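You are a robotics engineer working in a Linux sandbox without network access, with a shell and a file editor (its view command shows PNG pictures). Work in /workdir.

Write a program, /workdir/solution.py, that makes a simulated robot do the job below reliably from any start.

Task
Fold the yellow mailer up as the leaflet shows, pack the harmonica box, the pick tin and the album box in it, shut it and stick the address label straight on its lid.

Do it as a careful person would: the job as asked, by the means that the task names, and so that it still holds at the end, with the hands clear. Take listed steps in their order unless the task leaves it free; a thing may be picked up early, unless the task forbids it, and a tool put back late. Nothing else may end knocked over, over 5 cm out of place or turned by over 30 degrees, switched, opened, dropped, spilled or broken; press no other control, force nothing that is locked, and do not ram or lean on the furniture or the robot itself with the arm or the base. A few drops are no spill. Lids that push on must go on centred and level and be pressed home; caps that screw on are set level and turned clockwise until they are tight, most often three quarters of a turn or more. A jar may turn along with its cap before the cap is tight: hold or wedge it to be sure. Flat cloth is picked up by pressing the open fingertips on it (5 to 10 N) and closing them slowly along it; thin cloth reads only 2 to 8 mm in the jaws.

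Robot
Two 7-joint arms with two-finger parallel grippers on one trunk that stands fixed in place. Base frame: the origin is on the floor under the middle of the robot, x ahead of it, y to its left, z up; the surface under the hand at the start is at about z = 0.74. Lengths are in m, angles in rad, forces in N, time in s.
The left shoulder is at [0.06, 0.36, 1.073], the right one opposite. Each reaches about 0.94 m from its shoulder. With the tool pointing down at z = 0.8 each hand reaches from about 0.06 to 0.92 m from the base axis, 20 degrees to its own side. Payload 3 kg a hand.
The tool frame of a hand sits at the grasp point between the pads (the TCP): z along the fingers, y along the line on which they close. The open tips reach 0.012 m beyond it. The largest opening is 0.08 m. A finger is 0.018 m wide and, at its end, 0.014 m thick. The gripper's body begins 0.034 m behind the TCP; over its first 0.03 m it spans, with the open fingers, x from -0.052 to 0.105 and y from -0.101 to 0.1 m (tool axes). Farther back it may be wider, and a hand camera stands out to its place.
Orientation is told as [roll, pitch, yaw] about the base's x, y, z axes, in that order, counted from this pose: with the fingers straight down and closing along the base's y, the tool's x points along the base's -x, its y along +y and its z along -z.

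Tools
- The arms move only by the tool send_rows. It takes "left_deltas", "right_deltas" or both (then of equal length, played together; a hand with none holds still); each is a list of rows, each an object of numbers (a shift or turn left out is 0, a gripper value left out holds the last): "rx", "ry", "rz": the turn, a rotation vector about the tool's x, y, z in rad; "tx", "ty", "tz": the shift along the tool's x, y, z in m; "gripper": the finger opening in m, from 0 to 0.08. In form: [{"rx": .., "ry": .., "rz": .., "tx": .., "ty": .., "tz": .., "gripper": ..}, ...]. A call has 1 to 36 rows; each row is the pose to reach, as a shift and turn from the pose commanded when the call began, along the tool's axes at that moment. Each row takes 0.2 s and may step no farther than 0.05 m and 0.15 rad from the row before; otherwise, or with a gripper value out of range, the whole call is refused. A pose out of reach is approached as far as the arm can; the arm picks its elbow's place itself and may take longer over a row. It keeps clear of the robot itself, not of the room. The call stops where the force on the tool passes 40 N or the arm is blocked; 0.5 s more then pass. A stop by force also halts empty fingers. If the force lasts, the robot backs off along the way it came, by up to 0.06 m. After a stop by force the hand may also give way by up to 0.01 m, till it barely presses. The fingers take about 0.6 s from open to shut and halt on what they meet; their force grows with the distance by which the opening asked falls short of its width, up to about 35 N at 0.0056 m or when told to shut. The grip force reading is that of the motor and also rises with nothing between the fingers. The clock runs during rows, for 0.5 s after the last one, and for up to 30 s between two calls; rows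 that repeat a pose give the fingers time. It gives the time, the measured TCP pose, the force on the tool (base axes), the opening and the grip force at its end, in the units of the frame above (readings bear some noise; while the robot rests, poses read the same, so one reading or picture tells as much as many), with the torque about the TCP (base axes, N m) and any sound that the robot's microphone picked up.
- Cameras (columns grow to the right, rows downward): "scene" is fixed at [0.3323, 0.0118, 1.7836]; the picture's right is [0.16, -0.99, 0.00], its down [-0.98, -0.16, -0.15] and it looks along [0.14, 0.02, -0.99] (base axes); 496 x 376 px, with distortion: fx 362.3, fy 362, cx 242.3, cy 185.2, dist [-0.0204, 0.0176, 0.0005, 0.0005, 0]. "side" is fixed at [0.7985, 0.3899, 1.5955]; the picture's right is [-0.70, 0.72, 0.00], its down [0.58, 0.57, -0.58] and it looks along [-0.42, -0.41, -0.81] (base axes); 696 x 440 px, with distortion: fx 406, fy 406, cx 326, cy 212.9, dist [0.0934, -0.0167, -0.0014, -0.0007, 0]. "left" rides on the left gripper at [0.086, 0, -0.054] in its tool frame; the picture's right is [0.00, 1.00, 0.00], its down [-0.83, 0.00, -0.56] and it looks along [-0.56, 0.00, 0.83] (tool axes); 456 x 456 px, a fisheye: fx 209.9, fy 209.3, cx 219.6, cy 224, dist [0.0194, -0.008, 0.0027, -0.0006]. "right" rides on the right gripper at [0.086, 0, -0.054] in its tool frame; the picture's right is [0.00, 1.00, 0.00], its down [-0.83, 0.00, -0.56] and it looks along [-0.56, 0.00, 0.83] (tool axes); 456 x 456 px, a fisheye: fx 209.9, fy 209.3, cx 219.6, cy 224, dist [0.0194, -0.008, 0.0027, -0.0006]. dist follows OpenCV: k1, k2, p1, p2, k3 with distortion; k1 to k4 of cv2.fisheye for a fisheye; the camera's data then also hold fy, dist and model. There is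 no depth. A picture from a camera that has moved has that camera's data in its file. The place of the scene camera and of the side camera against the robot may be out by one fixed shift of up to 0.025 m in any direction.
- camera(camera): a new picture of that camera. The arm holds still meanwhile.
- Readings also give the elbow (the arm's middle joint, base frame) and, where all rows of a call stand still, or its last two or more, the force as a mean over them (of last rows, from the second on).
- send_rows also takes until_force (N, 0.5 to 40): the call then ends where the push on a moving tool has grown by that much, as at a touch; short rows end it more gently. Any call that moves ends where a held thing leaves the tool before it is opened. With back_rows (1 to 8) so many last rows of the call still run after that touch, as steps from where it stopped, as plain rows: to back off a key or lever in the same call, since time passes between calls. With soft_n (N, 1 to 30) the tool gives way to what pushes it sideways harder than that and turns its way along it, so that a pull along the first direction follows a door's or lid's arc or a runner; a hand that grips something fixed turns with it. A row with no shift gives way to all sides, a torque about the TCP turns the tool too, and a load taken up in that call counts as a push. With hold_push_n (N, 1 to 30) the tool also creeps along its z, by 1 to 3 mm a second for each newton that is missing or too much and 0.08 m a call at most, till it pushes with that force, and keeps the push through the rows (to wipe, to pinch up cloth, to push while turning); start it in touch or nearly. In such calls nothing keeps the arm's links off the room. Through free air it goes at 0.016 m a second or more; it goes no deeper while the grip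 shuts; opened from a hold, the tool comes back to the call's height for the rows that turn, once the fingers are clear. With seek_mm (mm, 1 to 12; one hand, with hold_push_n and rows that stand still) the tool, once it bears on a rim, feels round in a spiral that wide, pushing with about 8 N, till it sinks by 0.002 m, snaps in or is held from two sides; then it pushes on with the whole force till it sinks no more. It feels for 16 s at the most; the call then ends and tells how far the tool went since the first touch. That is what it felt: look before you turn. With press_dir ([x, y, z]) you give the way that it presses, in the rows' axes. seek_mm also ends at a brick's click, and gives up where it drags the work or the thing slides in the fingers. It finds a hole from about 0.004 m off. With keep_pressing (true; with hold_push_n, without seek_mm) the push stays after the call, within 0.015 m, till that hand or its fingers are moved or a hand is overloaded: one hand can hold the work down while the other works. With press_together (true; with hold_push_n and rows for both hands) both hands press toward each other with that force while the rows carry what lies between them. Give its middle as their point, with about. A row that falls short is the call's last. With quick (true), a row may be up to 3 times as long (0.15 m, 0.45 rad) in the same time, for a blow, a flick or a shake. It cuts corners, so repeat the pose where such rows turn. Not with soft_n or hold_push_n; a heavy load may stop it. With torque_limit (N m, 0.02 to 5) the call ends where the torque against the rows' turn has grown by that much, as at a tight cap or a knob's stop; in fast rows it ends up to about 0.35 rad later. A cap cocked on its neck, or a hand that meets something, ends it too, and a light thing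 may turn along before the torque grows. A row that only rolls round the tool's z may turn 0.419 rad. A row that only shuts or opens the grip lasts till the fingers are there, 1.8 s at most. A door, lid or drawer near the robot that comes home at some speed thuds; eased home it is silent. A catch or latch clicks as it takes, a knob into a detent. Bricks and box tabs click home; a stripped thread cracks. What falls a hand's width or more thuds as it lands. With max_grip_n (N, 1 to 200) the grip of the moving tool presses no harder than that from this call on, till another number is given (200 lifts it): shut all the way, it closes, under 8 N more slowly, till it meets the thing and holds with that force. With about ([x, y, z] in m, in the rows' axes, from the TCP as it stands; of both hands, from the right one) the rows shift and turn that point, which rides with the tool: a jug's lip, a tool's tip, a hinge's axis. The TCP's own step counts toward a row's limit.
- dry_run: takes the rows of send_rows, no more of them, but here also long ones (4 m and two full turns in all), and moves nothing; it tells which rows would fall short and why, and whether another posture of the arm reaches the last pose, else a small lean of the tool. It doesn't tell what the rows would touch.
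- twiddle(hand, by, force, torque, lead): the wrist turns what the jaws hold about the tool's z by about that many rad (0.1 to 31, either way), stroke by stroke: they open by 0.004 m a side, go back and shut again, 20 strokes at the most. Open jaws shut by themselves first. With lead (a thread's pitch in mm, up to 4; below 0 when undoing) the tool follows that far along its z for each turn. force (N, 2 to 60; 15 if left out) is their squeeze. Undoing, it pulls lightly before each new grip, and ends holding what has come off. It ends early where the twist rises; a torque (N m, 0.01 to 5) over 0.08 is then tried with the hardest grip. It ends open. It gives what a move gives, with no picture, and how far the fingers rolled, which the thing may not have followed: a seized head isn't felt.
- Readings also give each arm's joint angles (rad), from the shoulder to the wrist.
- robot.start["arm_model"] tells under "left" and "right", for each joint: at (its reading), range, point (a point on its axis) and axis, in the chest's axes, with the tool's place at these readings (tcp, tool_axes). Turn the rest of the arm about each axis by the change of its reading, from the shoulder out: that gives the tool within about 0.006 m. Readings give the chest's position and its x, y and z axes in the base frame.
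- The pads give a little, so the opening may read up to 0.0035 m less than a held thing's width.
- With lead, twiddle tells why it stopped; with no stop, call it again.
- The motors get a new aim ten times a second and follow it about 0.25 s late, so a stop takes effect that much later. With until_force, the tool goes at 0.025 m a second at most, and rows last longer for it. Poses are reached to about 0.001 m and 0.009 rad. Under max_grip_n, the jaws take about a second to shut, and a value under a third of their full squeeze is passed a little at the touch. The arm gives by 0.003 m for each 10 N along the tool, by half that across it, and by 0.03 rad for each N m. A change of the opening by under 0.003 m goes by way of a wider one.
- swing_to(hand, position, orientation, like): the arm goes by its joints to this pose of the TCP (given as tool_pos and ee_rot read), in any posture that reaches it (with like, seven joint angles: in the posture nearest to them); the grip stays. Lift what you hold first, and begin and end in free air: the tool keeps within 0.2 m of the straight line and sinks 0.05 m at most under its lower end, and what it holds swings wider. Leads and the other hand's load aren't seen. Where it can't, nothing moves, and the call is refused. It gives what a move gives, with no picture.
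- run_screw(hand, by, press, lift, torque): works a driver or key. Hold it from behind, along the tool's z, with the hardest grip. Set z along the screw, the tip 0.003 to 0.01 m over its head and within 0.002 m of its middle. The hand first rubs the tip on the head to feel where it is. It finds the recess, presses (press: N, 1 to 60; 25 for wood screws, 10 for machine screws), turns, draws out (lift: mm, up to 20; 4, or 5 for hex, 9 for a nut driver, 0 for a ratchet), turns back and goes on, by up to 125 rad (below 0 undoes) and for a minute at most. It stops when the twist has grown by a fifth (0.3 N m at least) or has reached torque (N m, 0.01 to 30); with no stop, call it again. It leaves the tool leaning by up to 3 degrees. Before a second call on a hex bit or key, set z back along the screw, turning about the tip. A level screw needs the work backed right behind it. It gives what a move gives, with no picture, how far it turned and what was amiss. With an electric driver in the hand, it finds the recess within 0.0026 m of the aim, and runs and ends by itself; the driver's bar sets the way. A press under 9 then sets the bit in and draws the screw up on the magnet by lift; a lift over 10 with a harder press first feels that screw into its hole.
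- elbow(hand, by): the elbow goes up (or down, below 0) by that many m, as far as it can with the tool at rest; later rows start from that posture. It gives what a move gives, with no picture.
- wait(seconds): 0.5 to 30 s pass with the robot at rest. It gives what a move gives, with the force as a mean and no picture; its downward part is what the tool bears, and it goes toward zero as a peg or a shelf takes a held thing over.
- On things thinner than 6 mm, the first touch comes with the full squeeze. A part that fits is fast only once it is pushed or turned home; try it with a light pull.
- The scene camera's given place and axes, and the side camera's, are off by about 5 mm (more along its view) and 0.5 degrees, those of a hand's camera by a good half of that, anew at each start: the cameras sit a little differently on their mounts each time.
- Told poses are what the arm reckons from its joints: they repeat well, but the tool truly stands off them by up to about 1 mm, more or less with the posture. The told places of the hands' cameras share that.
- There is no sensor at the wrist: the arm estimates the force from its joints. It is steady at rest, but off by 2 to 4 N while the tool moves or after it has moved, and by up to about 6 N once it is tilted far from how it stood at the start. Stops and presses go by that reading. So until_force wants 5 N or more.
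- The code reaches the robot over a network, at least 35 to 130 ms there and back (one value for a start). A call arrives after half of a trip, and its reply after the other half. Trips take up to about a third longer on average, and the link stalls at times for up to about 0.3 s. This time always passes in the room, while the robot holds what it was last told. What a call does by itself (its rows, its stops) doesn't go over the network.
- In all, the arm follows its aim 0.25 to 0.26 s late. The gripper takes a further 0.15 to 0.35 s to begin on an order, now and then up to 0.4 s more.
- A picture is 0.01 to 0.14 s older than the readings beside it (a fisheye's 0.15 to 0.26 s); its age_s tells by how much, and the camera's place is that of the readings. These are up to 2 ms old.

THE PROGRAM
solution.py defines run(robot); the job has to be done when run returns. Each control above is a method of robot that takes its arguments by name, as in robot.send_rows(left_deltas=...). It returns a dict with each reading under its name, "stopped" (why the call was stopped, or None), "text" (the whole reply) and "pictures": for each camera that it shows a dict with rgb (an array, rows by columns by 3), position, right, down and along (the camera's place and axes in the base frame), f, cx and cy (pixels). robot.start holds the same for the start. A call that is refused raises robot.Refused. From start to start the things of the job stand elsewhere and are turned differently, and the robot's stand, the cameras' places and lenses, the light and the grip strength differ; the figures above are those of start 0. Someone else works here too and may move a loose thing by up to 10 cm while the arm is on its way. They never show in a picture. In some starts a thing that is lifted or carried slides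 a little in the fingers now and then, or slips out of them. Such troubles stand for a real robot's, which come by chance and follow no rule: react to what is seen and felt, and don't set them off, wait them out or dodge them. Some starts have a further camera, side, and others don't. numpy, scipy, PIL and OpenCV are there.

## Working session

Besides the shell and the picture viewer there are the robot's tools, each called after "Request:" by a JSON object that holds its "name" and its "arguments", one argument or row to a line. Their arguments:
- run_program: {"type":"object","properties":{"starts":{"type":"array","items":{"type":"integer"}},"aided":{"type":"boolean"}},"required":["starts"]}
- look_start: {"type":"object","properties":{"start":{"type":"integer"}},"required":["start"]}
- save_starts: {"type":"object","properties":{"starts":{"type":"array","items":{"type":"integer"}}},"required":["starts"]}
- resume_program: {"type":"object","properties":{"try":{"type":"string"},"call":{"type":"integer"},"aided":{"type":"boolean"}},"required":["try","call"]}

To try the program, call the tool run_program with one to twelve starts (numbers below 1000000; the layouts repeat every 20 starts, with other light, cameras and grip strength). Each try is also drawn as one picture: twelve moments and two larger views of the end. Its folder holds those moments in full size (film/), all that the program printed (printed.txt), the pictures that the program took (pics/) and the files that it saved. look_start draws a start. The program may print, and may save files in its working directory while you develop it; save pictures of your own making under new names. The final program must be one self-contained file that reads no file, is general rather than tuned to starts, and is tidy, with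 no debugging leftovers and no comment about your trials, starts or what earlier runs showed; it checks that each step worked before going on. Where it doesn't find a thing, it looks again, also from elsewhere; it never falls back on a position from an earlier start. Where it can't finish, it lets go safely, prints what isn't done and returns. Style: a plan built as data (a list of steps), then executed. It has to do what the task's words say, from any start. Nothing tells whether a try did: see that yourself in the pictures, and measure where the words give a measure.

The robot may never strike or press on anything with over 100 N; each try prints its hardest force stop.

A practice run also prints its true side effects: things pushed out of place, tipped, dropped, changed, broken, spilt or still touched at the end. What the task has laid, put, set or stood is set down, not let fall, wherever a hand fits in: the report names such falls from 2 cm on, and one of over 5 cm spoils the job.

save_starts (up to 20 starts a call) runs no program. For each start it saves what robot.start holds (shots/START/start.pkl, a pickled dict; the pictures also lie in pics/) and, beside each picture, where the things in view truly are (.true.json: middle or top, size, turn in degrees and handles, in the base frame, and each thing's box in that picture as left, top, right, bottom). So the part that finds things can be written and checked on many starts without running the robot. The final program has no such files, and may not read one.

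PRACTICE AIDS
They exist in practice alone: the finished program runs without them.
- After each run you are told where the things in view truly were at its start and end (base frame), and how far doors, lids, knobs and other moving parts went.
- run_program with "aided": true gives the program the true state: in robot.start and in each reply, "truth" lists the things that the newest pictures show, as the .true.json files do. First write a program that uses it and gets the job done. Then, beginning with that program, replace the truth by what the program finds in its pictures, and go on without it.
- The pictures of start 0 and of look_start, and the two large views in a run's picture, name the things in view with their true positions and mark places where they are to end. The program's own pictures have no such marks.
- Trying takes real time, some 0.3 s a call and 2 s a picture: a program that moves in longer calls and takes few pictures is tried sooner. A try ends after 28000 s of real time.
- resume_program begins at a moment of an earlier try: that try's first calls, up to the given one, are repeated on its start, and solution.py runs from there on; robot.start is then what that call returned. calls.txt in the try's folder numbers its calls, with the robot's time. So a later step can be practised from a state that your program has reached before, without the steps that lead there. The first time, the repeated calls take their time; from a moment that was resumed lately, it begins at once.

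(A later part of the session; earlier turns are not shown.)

Request:
{"name": "run_program", "arguments": {
  "starts": [10,11,12,13,14,15,16,17,18,19],
  "aided": true
}}

```text
start 10: the program ran to its end; ended at 42 s after 24 calls; force stops 0; side effects: none; picture: runs/030_start10/film.png
truly, at the start (base frame, m): yellow mailer middle [0.495, -0.134, 0.742], turned 50.0 degrees; harmonica box middle [0.56, -0.349, 0.75], turned 170.0 degrees; yellow mailer inside top [0.492, -0.131, 0.743], turned 50.0 degrees; pick tin middle [0.741, -0.255, 0.748], turned 37.0 degrees; album box middle [0.708, -0.463, 0.748], turned -13.0 degrees; address label middle [0.674, 0.129, 0.815], turned -82.0 degrees; yellow mailer right back ear middle [0.496, 0.009, 0.742], turned to -0.0 degrees (shut 90.0, open 0.0); yellow mailer right lid wing middle [0.422, 0.062, 0.742], turned to -0.0 degrees (shut 90.0, open 0.0); yellow mailer right outer wall middle [0.575, -0.038, 0.742], turned to -0.0 degrees (shut 90.0, open 0.0); yellow mailer right wall top middle [0.6, -0.009, 0.742], turned to -0.0 degrees (shut 90.0, open 0.0); yellow mailer back wall middle [0.425, -0.075, 0.742], turned to -0.0 degrees (shut 90.0, open 0.0); yellow mailer lid middle [0.355, -0.017, 0.742], turned to -0.0 degrees (shut 90.0, open 0.0); yellow mailer right inner wall middle [0.624, 0.021, 0.742], turned to -0.0 degrees (shut 90.0, open 0.0); yellow mailer tuck flap middle [0.289, 0.039, 0.741], turned to 0.0 degrees (shut 90.0, open 0.0); label feeder middle [0.712, 0.134, 0.777], turned -82.0 degrees; yellow mailer right front ear middle [0.636, -0.107, 0.742], turned to -0.0 degrees (shut 90.0, open 0.0)
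truly, at the end (base frame, m): yellow mailer middle [0.495, -0.134, 0.742], turned 50.0 degrees; harmonica box middle [0.56, -0.349, 0.75], turned 170.0 degrees; yellow mailer inside top [0.492, -0.131, 0.743], turned 50.0 degrees; pick tin middle [0.741, -0.255, 0.748], turned 37.0 degrees; album box middle [0.708, -0.463, 0.748], turned -13.0 degrees; address label middle [0.674, 0.129, 0.815], turned -82.0 degrees; folded blue t-shirt middle [0.5, 0.311, 0.771], turned -89.0 degrees; folded blue t-shirt middle [0.51, 0.315, 0.75], turned -91.0 degrees; yellow mailer left front ear middle [0.495, -0.276, 0.742], turned to 0.0 degrees (shut 90.0, open 0.0); yellow mailer front wall middle [0.566, -0.192, 0.742], turned to -0.0 degrees (shut 90.0, open 0.0); yellow mailer right front ear middle [0.636, -0.107, 0.742], turned to -0.0 degrees (shut 90.0, open 0.0); yellow mailer right lid wing middle [0.422, 0.062, 0.742], turned to -0.0 degrees (shut 90.0, open 0.0); yellow mailer left outer wall middle [0.416, -0.229, 0.742], turned to 0.0 degrees (shut 90.0, open 0.0); yellow mailer left wall top middle [0.391, -0.259, 0.742], turned to -0.0 degrees (shut 90.0, open 0.0); yellow mailer left inner wall middle [0.367, -0.288, 0.742], turned to -0.0 degrees (shut 90.0, open 0.0); label feeder middle [0.712, 0.134, 0.777], turned -82.0 degrees
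truly, parts that move: yellow mailer right back ear turns from 90 (shut) to 0 (open) degrees: -0 at the start, -0 to -0 on the way, -0 at the end; yellow mailer right lid wing turns from 90 (shut) to 0 (open) degrees: -0 at the start, -0 to -0 on the way, -0 at the end; yellow mailer right outer wall turns from 90 (shut) to 0 (open) degrees: -0 at the start, -0 to -0 on the way, -0 at the end; yellow mailer right wall top turns from 90 (shut) to 0 (open) degrees: -0 at the start, -0 to -0 on the way, -0 at the end; yellow mailer back wall turns from 90 (shut) to 0 (open) degrees: -0 at the start, -0 to -0 on the way, -0 at the end; yellow mailer lid turns from 90 (shut) to 0 (open) degrees: -0 at the start, -0 to -0 on the way, -0 at the end; yellow mailer right inner wall turns from 90 (shut) to 0 (open) degrees: -0 at the start, -0 to -0 on the way, -0 at the end; yellow mailer tuck flap turns from 90 (shut) to 0 (open) degrees: 0 at the start, 0 to 0 on the way, 0 at the end

start 11: the program ran to its end; ended at 41 s after 24 calls; force stops 0; side effects: none; picture: runs/030_start11/film.png
truly, at the start (base frame, m): yellow mailer middle [0.405, -0.075, 0.742], turned -74.0 degrees; harmonica box middle [0.44, -0.34, 0.752], turned -53.0 degrees; yellow mailer inside top [0.409, -0.074, 0.743], turned -74.0 degrees; pick tin middle [0.581, -0.326, 0.748], turned -7.0 degrees; album box middle [0.683, -0.221, 0.748], turned -171.0 degrees; address label middle [0.661, 0.32, 0.815], turned -103.0 degrees; yellow mailer left lid wing middle [0.551, 0.075, 0.742], turned to 0.0 degrees (shut 90.0, open 0.0); yellow mailer left back ear middle [0.461, 0.056, 0.742], turned to 0.0 degrees (shut 90.0, open 0.0); yellow mailer lid middle [0.58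, -0.024, 0.742], turned to 0.0 degrees (shut 90.0, open 0.0); yellow mailer tuck flap middle [0.663, 0.0, 0.741], turned to 0.0 degrees (shut 90.0, open 0.0); yellow mailer back wall middle [0.493, -0.049, 0.742], turned to -0.0 degrees (shut 90.0, open 0.0); yellow mailer left wall top middle [0.359, 0.082, 0.742], turned to -0.0 degrees (shut 90.0, open 0.0); yellow mailer left outer wall middle [0.37, 0.044, 0.742], turned to -0.0 degrees (shut 90.0, open 0.0); label feeder middle [0.699, 0.311, 0.777], turned -103.0 degrees; yellow mailer left inner wall middle [0.349, 0.118, 0.742], turned to -0.0 degrees (shut 90.0, open 0.0); yellow mailer right inner wall middle [0.461, -0.268, 0.741], turned to -0.0 degrees (shut 90.0, open 0.0)
truly, at the end (base frame, m): yellow mailer middle [0.405, -0.075, 0.742], turned -74.0 degrees; harmonica box middle [0.44, -0.34, 0.752], turned -53.0 degrees; yellow mailer inside top [0.409, -0.074, 0.743], turned -74.0 degrees; pick tin middle [0.581, -0.326, 0.748], turned -7.0 degrees; album box middle [0.683, -0.221, 0.748], turned -171.0 degrees; address label middle [0.661, 0.32, 0.815], turned -103.0 degrees; yellow mailer right lid wing middle [0.608, -0.123, 0.742], turned to -0.0 degrees (shut 90.0, open 0.0); yellow mailer right back ear middle [0.522, -0.155, 0.742], turned to -0.0 degrees (shut 90.0, open 0.0); yellow mailer tuck flap middle [0.663, 0.0, 0.741], turned to 0.0 degrees (shut 90.0, open 0.0); yellow mailer lid middle [0.58, -0.024, 0.742], turned to 0.0 degrees (shut 90.0, open 0.0); leaflet middle [0.918, -0.137, 0.873], turned -99.0 degrees; yellow mailer right inner wall middle [0.461, -0.268, 0.741], turned to -0.0 degrees (shut 90.0, open 0.0); yellow mailer right wall top middle [0.45, -0.231, 0.742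], turned to -0.0 degrees (shut 90.0, open 0.0); yellow mailer right outer wall middle [0.439, -0.194, 0.742], turned to 0.0 degrees (shut 90.0, open 0.0); yellow mailer back wall middle [0.493, -0.049, 0.742], turned to -0.0 degrees (shut 90.0, open 0.0); folded blue t-shirt middle [0.45, 0.46, 0.771], turned -89.0 degrees
truly, parts that move: yellow mailer left lid wing turns from 90 (shut) to 0 (open) degrees: 0 at the start, 0 to 0 on the way, 0 at the end; yellow mailer left back ear turns from 90 (shut) to 0 (open) degrees: 0 at the start, 0 to 0 on the way, 0 at the end; yellow mailer lid turns from 90 (shut) to 0 (open) degrees: 0 at the start, 0 to 0 on the way, 0 at the end; yellow mailer tuck flap turns from 90 (shut) to 0 (open) degrees: 0 at the start, 0 to 0 on the way, 0 at the end; yellow mailer back wall turns from 90 (shut) to 0 (open) degrees: -0 at the start, -0 to -0 on the way, -0 at the end; yellow mailer left wall top turns from 90 (shut) to 0 (open) degrees: -0 at the start, -0 to -0 on the way, -0 at the end; yellow mailer left outer wall turns from 90 (shut) to 0 (open) degrees: -0 at the start, -0 to -0 on the way, -0 at the end; yellow mailer left inner wall turns from 90 (shut) to 0 (open) degrees: -0 at the start, -0 to -0 on the way, -0 at the end

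start 12: the program ran to its end; ended at 39 s after 24 calls; force stops 0; side effects: none; picture: runs/030_start12/film.png
truly, at the start (base frame, m): yellow mailer middle [0.378, 0.045, 0.741], turned -81.0 degrees; harmonica box middle [0.28, -0.198, 0.75], turned 88.0 degrees; yellow mailer inside top [0.382, 0.046, 0.743], turned -81.0 degrees; pick tin middle [0.373, -0.245, 0.748], turned -75.0 degrees; album box middle [0.607, -0.138, 0.748], turned 108.0 degrees; address label middle [0.604, 0.349, 0.815], turned -102.0 degrees; yellow mailer right inner wall middle [0.409, -0.153, 0.741], turned to 0.0 degrees (shut 90.0, open 0.0); yellow mailer right wall top middle [0.403, -0.115, 0.741], turned to 0.0 degrees (shut 90.0, open 0.0); yellow mailer right outer wall middle [0.397, -0.077, 0.741], turned to -0.0 degrees (shut 90.0, open 0.0); label feeder middle [0.642, 0.341, 0.777], turned -102.0 degrees; yellow mailer right back ear middle [0.484, -0.049, 0.741], turned to 0.0 degrees (shut 90.0, open 0.0); yellow mailer left lid wing middle [0.542, 0.176, 0.741], turned to 0.0 degrees (shut 90.0, open 0.0); yellow mailer tuck flap middle [0.644, 0.087, 0.741], turned to -0.0 degrees (shut 90.0, open 0.0); yellow mailer lid middle [0.558, 0.074, 0.741], turned to -0.0 degrees (shut 90.0, open 0.0); yellow mailer right front ear middle [0.305, -0.077, 0.741], turned to -0.0 degrees (shut 90.0, open 0.0); yellow mailer left back ear middle [0.45, 0.168, 0.741], turned to 0.0 degrees (shut 90.0, open 0.0)
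truly, at the end (base frame, m): yellow mailer middle [0.378, 0.045, 0.741], turned -81.0 degrees; harmonica box middle [0.28, -0.198, 0.75], turned 88.0 degrees; yellow mailer inside top [0.382, 0.046, 0.743], turned -81.0 degrees; pick tin middle [0.373, -0.245, 0.748], turned -75.0 degrees; album box middle [0.607, -0.138, 0.748], turned 108.0 degrees; address label middle [0.604, 0.349, 0.815], turned -102.0 degrees; yellow mailer right lid wing middle [0.574, -0.028, 0.741], turned to 0.0 degrees (shut 90.0, open 0.0); yellow mailer right back ear middle [0.484, -0.049, 0.741], turned to 0.0 degrees (shut 90.0, open 0.0); yellow mailer right inner wall middle [0.409, -0.153, 0.741], turned to 0.0 degrees (shut 90.0, open 0.0); yellow mailer right wall top middle [0.403, -0.115, 0.741], turned to 0.0 degrees (shut 90.0, open 0.0); yellow mailer lid middle [0.558, 0.074, 0.741], turned to -0.0 degrees (shut 90.0, open 0.0); yellow mailer right outer wall middle [0.397, -0.077, 0.741], turned to -0.0 degrees (shut 90.0, open 0.0); yellow mailer tuck flap middle [0.644, 0.087, 0.741], turned to -0.0 degrees (shut 90.0, open 0.0); yellow mailer back wall middle [0.469, 0.06, 0.741], turned to -0.0 degrees (shut 90.0, open 0.0); yellow mailer left inner wall middle [0.347, 0.244, 0.741], turned to 0.0 degrees (shut 90.0, open 0.0); label feeder middle [0.642, 0.341, 0.777], turned -102.0 degrees
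truly, parts that move: yellow mailer right inner wall turns from 90 (shut) to 0 (open) degrees: 0 at the start, 0 to 0 on the way, 0 at the end; yellow mailer right wall top turns from 90 (shut) to 0 (open) degrees: 0 at the start, 0 to 0 on the way, 0 at the end; yellow mailer right outer wall turns from 90 (shut) to 0 (open) degrees: -0 at the start, -0 to -0 on the way, -0 at the end; yellow mailer right back ear turns from 90 (shut) to 0 (open) degrees: 0 at the start, 0 to 0 on the way, 0 at the end; yellow mailer left lid wing turns from 90 (shut) to 0 (open) degrees: 0 at the start, 0 to 0 on the way, 0 at the end; yellow mailer tuck flap turns from 90 (shut) to 0 (open) degrees: -0 at the start, -0 to -0 on the way, -0 at the end; yellow mailer lid turns from 90 (shut) to 0 (open) degrees: -0 at the start, -0 to -0 on the way, -0 at the end; yellow mailer right front ear turns from 90 (shut) to 0 (open) degrees: -0 at the start, -0 to -0 on the way, -0 at the end

start 13: the program ran to its end; ended at 39 s after 24 calls; force stops 0; side effects: none; picture: runs/030_start13/film.png
truly, at the start (base frame, m): yellow mailer middle [0.495, -0.075, 0.742], turned 21.0 degrees; harmonica box middle [0.377, -0.292, 0.75], turned 28.0 degrees; yellow mailer inside top [0.494, -0.071, 0.743], turned 21.0 degrees; pick tin middle [0.587, -0.252, 0.748], turned 121.0 degrees; album box middle [0.699, -0.215, 0.748], turned 92.0 degrees; address label middle [0.659, 0.28, 0.815], turned -91.0 degrees; yellow mailer right lid wing middle [0.526, 0.132, 0.742], turned to -0.0 degrees (shut 90.0, open 0.0); yellow mailer right back ear middle [0.566, 0.049, 0.742], turned to -0.0 degrees (shut 90.0, open 0.0); yellow mailer lid middle [0.43, 0.095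, 0.742], turned to -0.0 degrees (shut 90.0, open 0.0); yellow mailer back wall middle [0.462, 0.011, 0.742], turned to -0.0 degrees (shut 90.0, open 0.0); yellow mailer right outer wall middle [0.611, -0.03, 0.742], turned to 0.0 degrees (shut 90.0, open 0.0); label feeder middle [0.698, 0.28, 0.777], turned -91.0 degrees; yellow mailer tuck flap middle [0.399, 0.176, 0.741], turned to 0.0 degrees (shut 90.0, open 0.0); yellow mailer right wall top middle [0.647, -0.016, 0.742], turned to -0.0 degrees (shut 90.0, open 0.0); yellow mailer right inner wall middle [0.683, -0.003, 0.742], turned to -0.0 degrees (shut 90.0, open 0.0); yellow mailer left front ear middle [0.425, -0.199, 0.742], turned to -0.0 degrees (shut 90.0, open 0.0)
truly, at the end (base frame, m): yellow mailer middle [0.495, -0.075, 0.742], turned 21.0 degrees; harmonica box middle [0.377, -0.292, 0.75], turned 28.0 degrees; yellow mailer inside top [0.494, -0.071, 0.743], turned 21.0 degrees; pick tin middle [0.587, -0.252, 0.748], turned 121.0 degrees; album box middle [0.699, -0.215, 0.748], turned 92.0 degrees; address label middle [0.659, 0.28, 0.815], turned -91.0 degrees; yellow mailer right front ear middle [0.631, -0.12, 0.742], turned to -0.0 degrees (shut 90.0, open 0.0); yellow mailer front wall middle [0.528, -0.161, 0.742], turned to -0.0 degrees (shut 90.0, open 0.0); yellow mailer right outer wall middle [0.611, -0.03, 0.742], turned to 0.0 degrees (shut 90.0, open 0.0); yellow mailer right wall top middle [0.647, -0.016, 0.742], turned to -0.0 degrees (shut 90.0, open 0.0); yellow mailer right inner wall middle [0.683, -0.003, 0.742], turned to -0.0 degrees (shut 90.0, open 0.0); folded blue t-shirt middle [0.45, 0.46, 0.771], turned -89.0 degrees; yellow mailer left front ear middle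 [0.425, -0.199, 0.742], turned to -0.0 degrees (shut 90.0, open 0.0); folded blue t-shirt middle [0.46, 0.465, 0.75], turned -91.0 degrees; yellow mailer right back ear middle [0.566, 0.049, 0.742], turned to -0.0 degrees (shut 90.0, open 0.0); yellow mailer tuck flap middle [0.399, 0.176, 0.741], turned to 0.0 degrees (shut 90.0, open 0.0)
truly, parts that move: yellow mailer right lid wing turns from 90 (shut) to 0 (open) degrees: -0 at the start, -0 to -0 on the way, -0 at the end; yellow mailer right back ear turns from 90 (shut) to 0 (open) degrees: -0 at the start, -0 to -0 on the way, -0 at the end; yellow mailer lid turns from 90 (shut) to 0 (open) degrees: -0 at the start, -0 to -0 on the way, -0 at the end; yellow mailer back wall turns from 90 (shut) to 0 (open) degrees: -0 at the start, -0 to -0 on the way, -0 at the end; yellow mailer right outer wall turns from 90 (shut) to 0 (open) degrees: 0 at the start, 0 to 0 on the way, 0 at the end; yellow mailer tuck flap turns from 90 (shut) to 0 (open) degrees: 0 at the start, 0 to 0 on the way, 0 at the end; yellow mailer right wall top turns from 90 (shut) to 0 (open) degrees: -0 at the start, -0 to -0 on the way, -0 at the end; yellow mailer right inner wall turns from 90 (shut) to 0 (open) degrees: -0 at the start, -0 to -0 on the way, -0 at the end

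start 14: the program ran to its end; ended at 41 s after 24 calls; force stops 0; side effects: none; picture: runs/030_start14/film.png
truly, at the start (base frame, m): yellow mailer middle [0.559, 0.024, 0.742], turned 20.0 degrees; harmonica box middle [0.431, -0.228, 0.75], turned -3.0 degrees; yellow mailer inside top [0.558, 0.028, 0.743], turned 20.0 degrees; pick tin middle [0.763, -0.146, 0.748], turned -1.0 degrees; album box middle [0.612, -0.251, 0.748], turned 49.0 degrees; address label middle [0.699, 0.291, 0.815], turned -79.0 degrees; yellow mailer right lid wing middle [0.596, 0.23, 0.742], turned to -0.0 degrees (shut 90.0, open 0.0); label feeder middle [0.738, 0.298, 0.777], turned -79.0 degrees; yellow mailer right back ear middle [0.633, 0.146, 0.742], turned to -0.0 degrees (shut 90.0, open 0.0); yellow mailer lid middle [0.498, 0.196, 0.742], turned to -0.0 degrees (shut 90.0, open 0.0); yellow mailer tuck flap middle [0.469, 0.277, 0.741], turned to 0.0 degrees (shut 90.0, open 0.0); yellow mailer back wall middle [0.528, 0.111, 0.742], turned to -0.0 degrees (shut 90.0, open 0.0); yellow mailer right outer wall middle [0.676, 0.065, 0.742], turned to 0.0 degrees (shut 90.0, open 0.0); yellow mailer right wall top middle [0.712, 0.078, 0.742], turned to -0.0 degrees (shut 90.0, open 0.0); yellow mailer left lid wing middle [0.401, 0.161, 0.742], turned to -0.0 degrees (shut 90.0, open 0.0); yellow mailer right inner wall middle [0.749, 0.091, 0.742], turned to -0.0 degrees (shut 90.0, open 0.0)
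truly, at the end (base frame, m): yellow mailer middle [0.559, 0.024, 0.742], turned 20.0 degrees; harmonica box middle [0.431, -0.228, 0.75], turned -3.0 degrees; yellow mailer inside top [0.558, 0.028, 0.743], turned 20.0 degrees; pick tin middle [0.763, -0.146, 0.748], turned -1.0 degrees; album box middle [0.612, -0.251, 0.748], turned 49.0 degrees; address label middle [0.699, 0.291, 0.815], turned -79.0 degrees; yellow mailer front wall middle [0.59, -0.063, 0.742], turned to -0.0 degrees (shut 90.0, open 0.0); yellow mailer left front ear middle [0.485, -0.098, 0.742], turned to -0.0 degrees (shut 90.0, open 0.0); yellow mailer right front ear middle [0.693, -0.025, 0.742], turned to -0.0 degrees (shut 90.0, open 0.0); yellow mailer tuck flap middle [0.469, 0.277, 0.741], turned to 0.0 degrees (shut 90.0, open 0.0); folded blue t-shirt middle [0.45, 0.51, 0.771], turned -89.0 degrees; yellow mailer left outer wall middle [0.442, -0.018, 0.742], turned to 0.0 degrees (shut 90.0, open 0.0); yellow mailer lid middle [0.498, 0.196, 0.742], turned to -0.0 degrees (shut 90.0, open 0.0); yellow mailer left wall top middle [0.405, -0.031, 0.742], turned to -0.0 degrees (shut 90.0, open 0.0); folded blue t-shirt middle [0.46, 0.514, 0.75], turned -91.0 degrees; yellow mailer left lid wing middle [0.401, 0.161, 0.742], turned to -0.0 degrees (shut 90.0, open 0.0)
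truly, parts that move: yellow mailer right lid wing turns from 90 (shut) to 0 (open) degrees: -0 at the start, -0 to -0 on the way, -0 at the end; yellow mailer right back ear turns from 90 (shut) to 0 (open) degrees: -0 at the start, -0 to -0 on the way, -0 at the end; yellow mailer lid turns from 90 (shut) to 0 (open) degrees: -0 at the start, -0 to -0 on the way, -0 at the end; yellow mailer tuck flap turns from 90 (shut) to 0 (open) degrees: 0 at the start, 0 to 0 on the way, 0 at the end; yellow mailer back wall turns from 90 (shut) to 0 (open) degrees: -0 at the start, -0 to -0 on the way, -0 at the end; yellow mailer right outer wall turns from 90 (shut) to 0 (open) degrees: 0 at the start, 0 to 0 on the way, 0 at the end; yellow mailer right wall top turns from 90 (shut) to 0 (open) degrees: -0 at the start, -0 to -0 on the way, -0 at the end; yellow mailer left lid wing turns from 90 (shut) to 0 (open) degrees: -0 at the start, -0 to -0 on the way, -0 at the end

start 15: the program ran to its end; ended at 43 s after 24 calls; force stops 0; side effects: none; picture: runs/030_start15/film.png
truly, at the start (base frame, m): yellow mailer middle [0.398, -0.008, 0.741], turned -107.0 degrees; harmonica box middle [0.515, -0.247, 0.75], turned 14.0 degrees; yellow mailer inside top [0.401, -0.009, 0.743], turned -107.0 degrees; pick tin middle [0.359, -0.203, 0.751], turned 179.0 degrees; album box middle [0.643, -0.247, 0.748], turned -13.0 degrees; address label middle [0.693, 0.288, 0.815], turned -81.0 degrees; yellow mailer right back ear middle [0.451, -0.14, 0.741], turned to 0.0 degrees (shut 90.0, open 0.0); yellow mailer right inner wall middle [0.338, -0.2, 0.741], turned to 0.0 degrees (shut 90.0, open 0.0); yellow mailer left inner wall middle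 [0.457, 0.184, 0.741], turned to 0.0 degrees (shut 90.0, open 0.0); yellow mailer left wall top middle [0.446, 0.148, 0.741], turned to 0.0 degrees (shut 90.0, open 0.0); yellow mailer right lid wing middle [0.541, -0.161, 0.741], turned to 0.0 degrees (shut 90.0, open 0.0); yellow mailer right wall top middle [0.349, -0.163, 0.741], turned to 0.0 degrees (shut 90.0, open 0.0); yellow mailer left back ear middle [0.517, 0.07, 0.741], turned to 0.0 degrees (shut 90.0, open 0.0); yellow mailer left outer wall middle [0.434, 0.111, 0.741], turned to -0.0 degrees (shut 90.0, open 0.0); yellow mailer right outer wall middle [0.361, -0.126, 0.741], turned to -0.0 degrees (shut 90.0, open 0.0); yellow mailer left lid wing middle [0.602, 0.037, 0.741], turned to 0.0 degrees (shut 90.0, open 0.0)
truly, at the end (base frame, m): yellow mailer middle [0.398, -0.008, 0.741], turned -107.0 degrees; harmonica box middle [0.515, -0.247, 0.75], turned 14.0 degrees; yellow mailer inside top [0.401, -0.009, 0.743], turned -107.0 degrees; pick tin middle [0.359, -0.203, 0.751], turned 179.0 degrees; album box middle [0.643, -0.247, 0.748], turned -13.0 degrees; address label middle [0.693, 0.288, 0.815], turned -81.0 degrees; yellow mailer right lid wing middle [0.541, -0.161, 0.741], turned to 0.0 degrees (shut 90.0, open 0.0); yellow mailer tuck flap middle [0.655, -0.088, 0.741], turned to -0.0 degrees (shut 90.0, open 0.0); yellow mailer lid middle [0.572, -0.062, 0.741], turned to -0.0 degrees (shut 90.0, open 0.0); yellow mailer right back ear middle [0.451, -0.14, 0.741], turned to 0.0 degrees (shut 90.0, open 0.0); yellow mailer back wall middle [0.486, -0.035, 0.741], turned to -0.0 degrees (shut 90.0, open 0.0); yellow mailer left lid wing middle [0.602, 0.037, 0.741], turned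 to 0.0 degrees (shut 90.0, open 0.0); yellow mailer left inner wall middle [0.457, 0.184, 0.741], turned to 0.0 degrees (shut 90.0, open 0.0); yellow mailer right wall top middle [0.349, -0.163, 0.741], turned to 0.0 degrees (shut 90.0, open 0.0); yellow mailer right outer wall middle [0.361, -0.126, 0.741], turned to -0.0 degrees (shut 90.0, open 0.0); yellow mailer right inner wall middle [0.338, -0.2, 0.741], turned to 0.0 degrees (shut 90.0, open 0.0)
truly, parts that move: yellow mailer right back ear turns from 90 (shut) to 0 (open) degrees: 0 at the start, 0 to 0 on the way, 0 at the end; yellow mailer right inner wall turns from 90 (shut) to 0 (open) degrees: 0 at the start, 0 to 0 on the way, 0 at the end; yellow mailer left inner wall turns from 90 (shut) to 0 (open) degrees: 0 at the start, 0 to 0 on the way, 0 at the end; yellow mailer left wall top turns from 90 (shut) to 0 (open) degrees: 0 at the start, 0 to 0 on the way, 0 at the end; yellow mailer right lid wing turns from 90 (shut) to 0 (open) degrees: 0 at the start, 0 to 0 on the way, 0 at the end; yellow mailer right wall top turns from 90 (shut) to 0 (open) degrees: 0 at the start, 0 to 0 on the way, 0 at the end; yellow mailer left back ear turns from 90 (shut) to 0 (open) degrees: 0 at the start, 0 to 0 on the way, 0 at the end; yellow mailer left outer wall turns from 90 (shut) to 0 (open) degrees: -0 at the start, -0 to -0 on the way, -0 at the end

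start 16: the program ran to its end; ended at 41 s after 24 calls; force stops 0; side effects: none; picture: runs/030_start16/film.png
truly, at the start (base frame, m): yellow mailer middle [0.414, 0.011, 0.741], turned -85.0 degrees; harmonica box middle [0.434, -0.235, 0.752], turned 177.0 degrees; yellow mailer inside top [0.418, 0.012, 0.743], turned -85.0 degrees; pick tin middle [0.651, -0.257, 0.748], turned -10.0 degrees; album box middle [0.572, -0.18, 0.748], turned -75.0 degrees; address label middle [0.672, 0.337, 0.815], turned -64.0 degrees; label feeder middle [0.707, 0.354, 0.777], turned -64.0 degrees; yellow mailer left lid wing middle [0.587, 0.129, 0.741], turned to 0.0 degrees (shut 90.0, open 0.0); yellow mailer right inner wall middle [0.431, -0.189, 0.741], turned to -0.0 degrees (shut 90.0, open 0.0); yellow mailer left back ear middle [0.495, 0.128, 0.741], turned to 0.0 degrees (shut 90.0, open 0.0); yellow mailer tuck flap middle [0.682, 0.033, 0.741], turned to -0.0 degrees (shut 90.0, open 0.0); yellow mailer right wall top middle [0.428, -0.151, 0.742], turned to -0.0 degrees (shut 90.0, open 0.0); yellow mailer lid middle [0.596, 0.026, 0.741], turned to -0.0 degrees (shut 90.0, open 0.0); yellow mailer right back ear middle [0.514, -0.091, 0.741], turned to -0.0 degrees (shut 90.0, open 0.0); yellow mailer right lid wing middle [0.604, -0.077, 0.741], turned to 0.0 degrees (shut 90.0, open 0.0); yellow mailer right outer wall middle [0.424, -0.112, 0.742], turned to 0.0 degrees (shut 90.0, open 0.0)
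truly, at the end (base frame, m): yellow mailer middle [0.414, 0.011, 0.741], turned -85.0 degrees; harmonica box middle [0.434, -0.235, 0.752], turned 177.0 degrees; yellow mailer inside top [0.418, 0.012, 0.743], turned -85.0 degrees; pick tin middle [0.651, -0.257, 0.748], turned -10.0 degrees; album box middle [0.572, -0.18, 0.748], turned -75.0 degrees; address label middle [0.672, 0.337, 0.815], turned -64.0 degrees; yellow mailer right back ear middle [0.514, -0.091, 0.741], turned to -0.0 degrees (shut 90.0, open 0.0); yellow mailer right lid wing middle [0.604, -0.077, 0.741], turned to 0.0 degrees (shut 90.0, open 0.0); yellow mailer right inner wall middle [0.431, -0.189, 0.741], turned to -0.0 degrees (shut 90.0, open 0.0); yellow mailer right wall top middle [0.428, -0.151, 0.742], turned to -0.0 degrees (shut 90.0, open 0.0); yellow mailer right outer wall middle [0.424, -0.112, 0.742], turned to 0.0 degrees (shut 90.0, open 0.0); yellow mailer lid middle [0.596, 0.026, 0.741], turned to -0.0 degrees (shut 90.0, open 0.0); yellow mailer back wall middle [0.506, 0.019, 0.741], turned to -0.0 degrees (shut 90.0, open 0.0); yellow mailer tuck flap middle [0.682, 0.033, 0.741], turned to -0.0 degrees (shut 90.0, open 0.0); yellow mailer right front ear middle [0.333, -0.106, 0.741], turned to -0.0 degrees (shut 90.0, open 0.0); yellow mailer left inner wall middle [0.398, 0.212, 0.741], turned to 0.0 degrees (shut 90.0, open 0.0)
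truly, parts that move: yellow mailer left lid wing turns from 90 (shut) to 0 (open) degrees: 0 at the start, 0 to 0 on the way, 0 at the end; yellow mailer right inner wall turns from 90 (shut) to 0 (open) degrees: -0 at the start, -0 to -0 on the way, -0 at the end; yellow mailer left back ear turns from 90 (shut) to 0 (open) degrees: 0 at the start, 0 to 0 on the way, 0 at the end; yellow mailer tuck flap turns from 90 (shut) to 0 (open) degrees: -0 at the start, -0 to -0 on the way, -0 at the end; yellow mailer right wall top turns from 90 (shut) to 0 (open) degrees: -0 at the start, -0 to -0 on the way, -0 at the end; yellow mailer lid turns from 90 (shut) to 0 (open) degrees: -0 at the start, -0 to -0 on the way, -0 at the end; yellow mailer right back ear turns from 90 (shut) to 0 (open) degrees: -0 at the start, -0 to -0 on the way, -0 at the end; yellow mailer right lid wing turns from 90 (shut) to 0 (open) degrees: 0 at the start, 0 to 0 on the way, 0 at the end

start 17: the program ran to its end; ended at 44 s after 24 calls; force stops 0; side effects: none; picture: runs/030_start17/film.png
truly, at the start (base frame, m): yellow mailer middle [0.448, 0.053, 0.741], turned -112.0 degrees; harmonica box middle [0.428, -0.271, 0.75], turned -15.0 degrees; yellow mailer inside top [0.452, 0.052, 0.743], turned -112.0 degrees; pick tin middle [0.285, -0.248, 0.748], turned 53.0 degrees; album box middle [0.563, -0.213, 0.748], turned 16.0 degrees; address label middle [0.601, 0.265, 0.815], turned -59.0 degrees; yellow mailer right inner wall middle [0.373, -0.133, 0.741], turned to 0.0 degrees (shut 90.0, open 0.0); yellow mailer right back ear middle [0.491, -0.083, 0.741], turned to 0.0 degrees (shut 90.0, open 0.0); yellow mailer right wall top middle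 [0.387, -0.098, 0.741], turned to 0.0 degrees (shut 90.0, open 0.0); yellow mailer right lid wing middle [0.578, -0.111, 0.741], turned to 0.0 degrees (shut 90.0, open 0.0); label feeder middle [0.634, 0.285, 0.777], turned -59.0 degrees; yellow mailer right outer wall middle [0.402, -0.062, 0.741], turned to -0.0 degrees (shut 90.0, open 0.0); yellow mailer left back ear middle [0.574, 0.121, 0.741], turned to 0.0 degrees (shut 90.0, open 0.0); yellow mailer left lid wing middle [0.656, 0.081, 0.741], turned to 0.0 degrees (shut 90.0, open 0.0); yellow mailer left inner wall middle [0.524, 0.24, 0.741], turned to 0.0 degrees (shut 90.0, open 0.0); yellow mailer left wall top middle [0.51, 0.204, 0.741], turned to 0.0 degrees (shut 90.0, open 0.0)
truly, at the end (base frame, m): yellow mailer middle [0.448, 0.053, 0.741], turned -112.0 degrees; harmonica box middle [0.428, -0.271, 0.75], turned -15.0 degrees; yellow mailer inside top [0.452, 0.052, 0.743], turned -112.0 degrees; pick tin middle [0.285, -0.248, 0.748], turned 53.0 degrees; album box middle [0.563, -0.213, 0.748], turned 16.0 degrees; address label middle [0.601, 0.265, 0.815], turned -59.0 degrees; yellow mailer right lid wing middle [0.578, -0.111, 0.741], turned to 0.0 degrees (shut 90.0, open 0.0); yellow mailer right back ear middle [0.491, -0.083, 0.741], turned to 0.0 degrees (shut 90.0, open 0.0); yellow mailer lid middle [0.618, -0.015, 0.741], turned to -0.0 degrees (shut 90.0, open 0.0); yellow mailer right inner wall middle [0.373, -0.133, 0.741], turned to 0.0 degrees (shut 90.0, open 0.0); yellow mailer right wall top middle [0.387, -0.098, 0.741], turned to 0.0 degrees (shut 90.0, open 0.0); yellow mailer tuck flap middle [0.698, -0.048, 0.741], turned to -0.0 degrees (shut 90.0, open 0.0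); yellow mailer right outer wall middle [0.402, -0.062, 0.741], turned to -0.0 degrees (shut 90.0, open 0.0); yellow mailer back wall middle [0.534, 0.019, 0.741], turned to -0.0 degrees (shut 90.0, open 0.0); yellow mailer left inner wall middle [0.524, 0.24, 0.741], turned to 0.0 degrees (shut 90.0, open 0.0); label feeder middle [0.634, 0.285, 0.777], turned -59.0 degrees
truly, parts that move: yellow mailer right inner wall turns from 90 (shut) to 0 (open) degrees: 0 at the start, 0 to 0 on the way, 0 at the end; yellow mailer right back ear turns from 90 (shut) to 0 (open) degrees: 0 at the start, 0 to 0 on the way, 0 at the end; yellow mailer right wall top turns from 90 (shut) to 0 (open) degrees: 0 at the start, 0 to 0 on the way, 0 at the end; yellow mailer right lid wing turns from 90 (shut) to 0 (open) degrees: 0 at the start, 0 to 0 on the way, 0 at the end; yellow mailer right outer wall turns from 90 (shut) to 0 (open) degrees: -0 at the start, -0 to -0 on the way, -0 at the end; yellow mailer left back ear turns from 90 (shut) to 0 (open) degrees: 0 at the start, 0 to 0 on the way, 0 at the end; yellow mailer left lid wing turns from 90 (shut) to 0 (open) degrees: 0 at the start, 0 to 0 on the way, 0 at the end; yellow mailer left inner wall turns from 90 (shut) to 0 (open) degrees: 0 at the start, 0 to 0 on the way, 0 at the end

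start 18: the program ran to its end; ended at 40 s after 24 calls; force stops 0; side effects: none; picture: runs/030_start18/film.png
truly, at the start (base frame, m): yellow mailer middle [0.526, 0.064, 0.742], turned 17.0 degrees; harmonica box middle [0.321, -0.216, 0.75], turned 88.0 degrees; yellow mailer inside top [0.525, 0.068, 0.743], turned 17.0 degrees; pick tin middle [0.579, -0.152, 0.748], turned -101.0 degrees; album box middle [0.706, -0.223, 0.748], turned 113.0 degrees; address label middle [0.577, 0.395, 0.815], turned -90.0 degrees; label feeder middle [0.616, 0.395, 0.777], turned -90.0 degrees; yellow mailer right lid wing middle [0.573, 0.268, 0.742], turned to -0.0 degrees (shut 90.0, open 0.0); yellow mailer front wall middle [0.552, -0.024, 0.742], turned to -0.0 degrees (shut 90.0, open 0.0); yellow mailer right back ear middle [0.606, 0.183, 0.742], turned to -0.0 degrees (shut 90.0, open 0.0); yellow mailer left front ear middle [0.446, -0.054, 0.742], turned to -0.0 degrees (shut 90.0, open 0.0); yellow mailer lid middle [0.474, 0.239, 0.742], turned to -0.0 degrees (shut 90.0, open 0.0); yellow mailer right front ear middle [0.657, 0.009, 0.742], turned to -0.0 degrees (shut 90.0, open 0.0); yellow mailer tuck flap middle [0.449, 0.322, 0.741], turned to 0.0 degrees (shut 90.0, open 0.0); yellow mailer back wall middle [0.5, 0.153, 0.742], turned to -0.0 degrees (shut 90.0, open 0.0); yellow mailer right outer wall middle [0.645, 0.1, 0.742], turned to 0.0 degrees (shut 90.0, open 0.0)
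truly, at the end (base frame, m): yellow mailer middle [0.526, 0.064, 0.742], turned 17.0 degrees; harmonica box middle [0.321, -0.216, 0.75], turned 88.0 degrees; yellow mailer inside top [0.525, 0.068, 0.743], turned 17.0 degrees; pick tin middle [0.579, -0.152, 0.748], turned -101.0 degrees; album box middle [0.706, -0.223, 0.748], turned 113.0 degrees; address label middle [0.577, 0.395, 0.815], turned -90.0 degrees; yellow mailer right front ear middle [0.657, 0.009, 0.742], turned to -0.0 degrees (shut 90.0, open 0.0); yellow mailer front wall middle [0.552, -0.024, 0.742], turned to -0.0 degrees (shut 90.0, open 0.0); yellow mailer tuck flap middle [0.449, 0.322, 0.741], turned to 0.0 degrees (shut 90.0, open 0.0); yellow mailer lid middle [0.474, 0.239, 0.742], turned to -0.0 degrees (shut 90.0, open 0.0); label feeder middle [0.616, 0.395, 0.777], turned -90.0 degrees; yellow mailer right lid wing middle [0.573, 0.268, 0.742], turned to -0.0 degrees (shut 90.0, open 0.0); yellow mailer left lid wing middle [0.375, 0.209, 0.742], turned to -0.0 degrees (shut 90.0, open 0.0); yellow mailer left front ear middle [0.446, -0.054, 0.742], turned to -0.0 degrees (shut 90.0, open 0.0); yellow mailer back wall middle [0.5, 0.153, 0.742], turned to -0.0 degrees (shut 90.0, open 0.0); folded blue t-shirt middle [0.45, 0.56, 0.771], turned -89.0 degrees
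truly, parts that move: yellow mailer right lid wing turns from 90 (shut) to 0 (open) degrees: -0 at the start, -0 to -0 on the way, -0 at the end; yellow mailer front wall turns from 90 (shut) to 0 (open) degrees: -0 at the start, -0 to -0 on the way, -0 at the end; yellow mailer right back ear turns from 90 (shut) to 0 (open) degrees: -0 at the start, -0 to -0 on the way, -0 at the end; yellow mailer left front ear turns from 90 (shut) to 0 (open) degrees: -0 at the start, -0 to -0 on the way, -0 at the end; yellow mailer lid turns from 90 (shut) to 0 (open) degrees: -0 at the start, -0 to -0 on the way, -0 at the end; yellow mailer right front ear turns from 90 (shut) to 0 (open) degrees: -0 at the start, -0 to -0 on the way, -0 at the end; yellow mailer tuck flap turns from 90 (shut) to 0 (open) degrees: 0 at the start, 0 to 0 on the way, 0 at the end; yellow mailer back wall turns from 90 (shut) to 0 (open) degrees: -0 at the start, -0 to -0 on the way, -0 at the end

start 19: the program ran to its end; ended at 39 s after 24 calls; force stops 0; side effects: none; picture: runs/030_start19/film.png
truly, at the start (base frame, m): yellow mailer middle [0.48, -0.084, 0.742], turned 9.0 degrees; harmonica box middle [0.302, -0.297, 0.75], turned 80.0 degrees; yellow mailer inside top [0.479, -0.08, 0.743], turned 9.0 degrees; pick tin middle [0.48, -0.298, 0.748], turned -98.0 degrees; album box middle [0.603, -0.323, 0.748], turned -30.0 degrees; address label middle [0.527, 0.345, 0.815], turned -90.0 degrees; yellow mailer lid middle [0.45, 0.096, 0.742], turned to -0.0 degrees (shut 90.0, open 0.0); yellow mailer back wall middle [0.465, 0.007, 0.742], turned to -0.0 degrees (shut 90.0, open 0.0); yellow mailer right lid wing middle [0.553, 0.113, 0.742],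 turned to -0.0 degrees (shut 90.0, open 0.0); yellow mailer right back ear middle [0.574, 0.023, 0.742], turned to -0.0 degrees (shut 90.0, open 0.0); yellow mailer tuck flap middle [0.436, 0.182, 0.741], turned to 0.0 degrees (shut 90.0, open 0.0); yellow mailer left lid wing middle [0.349, 0.079, 0.742], turned to -0.0 degrees (shut 90.0, open 0.0); yellow mailer left back ear middle [0.357, -0.012, 0.742], turned to -0.0 degrees (shut 90.0, open 0.0); yellow mailer right outer wall middle [0.602, -0.064, 0.742], turned to 0.0 degrees (shut 90.0, open 0.0); yellow mailer right wall top middle [0.641, -0.057, 0.742], turned to -0.0 degrees (shut 90.0, open 0.0); yellow mailer left outer wall middle [0.358, -0.104, 0.742], turned to 0.0 degrees (shut 90.0, open 0.0)
truly, at the end (base frame, m): yellow mailer middle [0.48, -0.084, 0.742], turned 9.0 degrees; harmonica box middle [0.302, -0.297, 0.75], turned 80.0 degrees; yellow mailer inside top [0.479, -0.08, 0.743], turned 9.0 degrees; pick tin middle [0.48, -0.298, 0.748], turned -98.0 degrees; album box middle [0.603, -0.323, 0.748], turned -30.0 degrees; address label middle [0.527, 0.345, 0.815], turned -90.0 degrees; yellow mailer right front ear middle [0.603, -0.155, 0.742], turned to -0.0 degrees (shut 90.0, open 0.0); yellow mailer front wall middle [0.495, -0.174, 0.742], turned to -0.0 degrees (shut 90.0, open 0.0); label feeder middle [0.566, 0.345, 0.777], turned -90.0 degrees; yellow mailer left front ear middle [0.386, -0.191, 0.742], turned to -0.0 degrees (shut 90.0, open 0.0); yellow mailer right outer wall middle [0.602, -0.064, 0.742], turned to 0.0 degrees (shut 90.0, open 0.0); yellow mailer right wall top middle [0.641, -0.057, 0.742], turned to -0.0 degrees (shut 90.0, open 0.0); yellow mailer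 right inner wall middle [0.678, -0.051, 0.742], turned to -0.0 degrees (shut 90.0, open 0.0); folded blue t-shirt middle [0.4, 0.51, 0.771], turned -89.0 degrees; yellow mailer tuck flap middle [0.436, 0.182, 0.741], turned to 0.0 degrees (shut 90.0, open 0.0); folded blue t-shirt middle [0.41, 0.515, 0.75], turned -91.0 degrees
truly, parts that move: yellow mailer lid turns from 90 (shut) to 0 (open) degrees: -0 at the start, -0 to -0 on the way, -0 at the end; yellow mailer back wall turns from 90 (shut) to 0 (open) degrees: -0 at the start, -0 to -0 on the way, -0 at the end; yellow mailer right lid wing turns from 90 (shut) to 0 (open) degrees: -0 at the start, -0 to -0 on the way, -0 at the end; yellow mailer right back ear turns from 90 (shut) to 0 (open) degrees: -0 at the start, -0 to -0 on the way, -0 at the end; yellow mailer tuck flap turns from 90 (shut) to 0 (open) degrees: 0 at the start, 0 to 0 on the way, 0 at the end; yellow mailer left lid wing turns from 90 (shut) to 0 (open) degrees: -0 at the start, -0 to -0 on the way, -0 at the end; yellow mailer left back ear turns from 90 (shut) to 0 (open) degrees: -0 at the start, -0 to -0 on the way, -0 at the end; yellow mailer right outer wall turns from 90 (shut) to 0 (open) degrees: 0 at the start, 0 to 0 on the way, 0 at the end
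```

```bash
cd /workdir; ls runs | tail -20 | tr '\n' ' '; grep -h '>>' runs/0[2-4]*/log.txt | tail -5 | cut -c1-200
```

```text
029_start0 029_start1 029_start2 029_start3 029_start4 029_start5 029_start6 029_start7 029_start8 029_start9 030_start10 030_start11 030_start12 030_start13 030_start14 030_start15 030_start16 030_start17 030_start18 030_start19    >> ['left hand out of reach, approached as far as the arm can: row 1 (row 1: the arm would meet the other arm; short by 0.003 m and 0.122 rad)']
   >> ['left hand out of reach, approached as far as the arm can: row 1 (row 1: the arm would meet the other arm; short by 0.002 m and 0.14 rad)']
   >> ['right hand out of reach, approached as far as the arm can: row 6 (row 6: joint 4 at its end (1 is at the shoulder); short by 0.029 m and 0.122 rad)']
   >> ['right hand out of reach, approached as far as the arm can: row 14 (row 14: joint 4 at its end (1 is at the shoulder); short by 0.003 m and 0.035 rad)']
   >> ['right hand out of reach, approached as far as the arm can: row 6 (row 6: joint 4 at its end (1 is at the shoulder); short by 0.007 m and 0.0 rad)']
```

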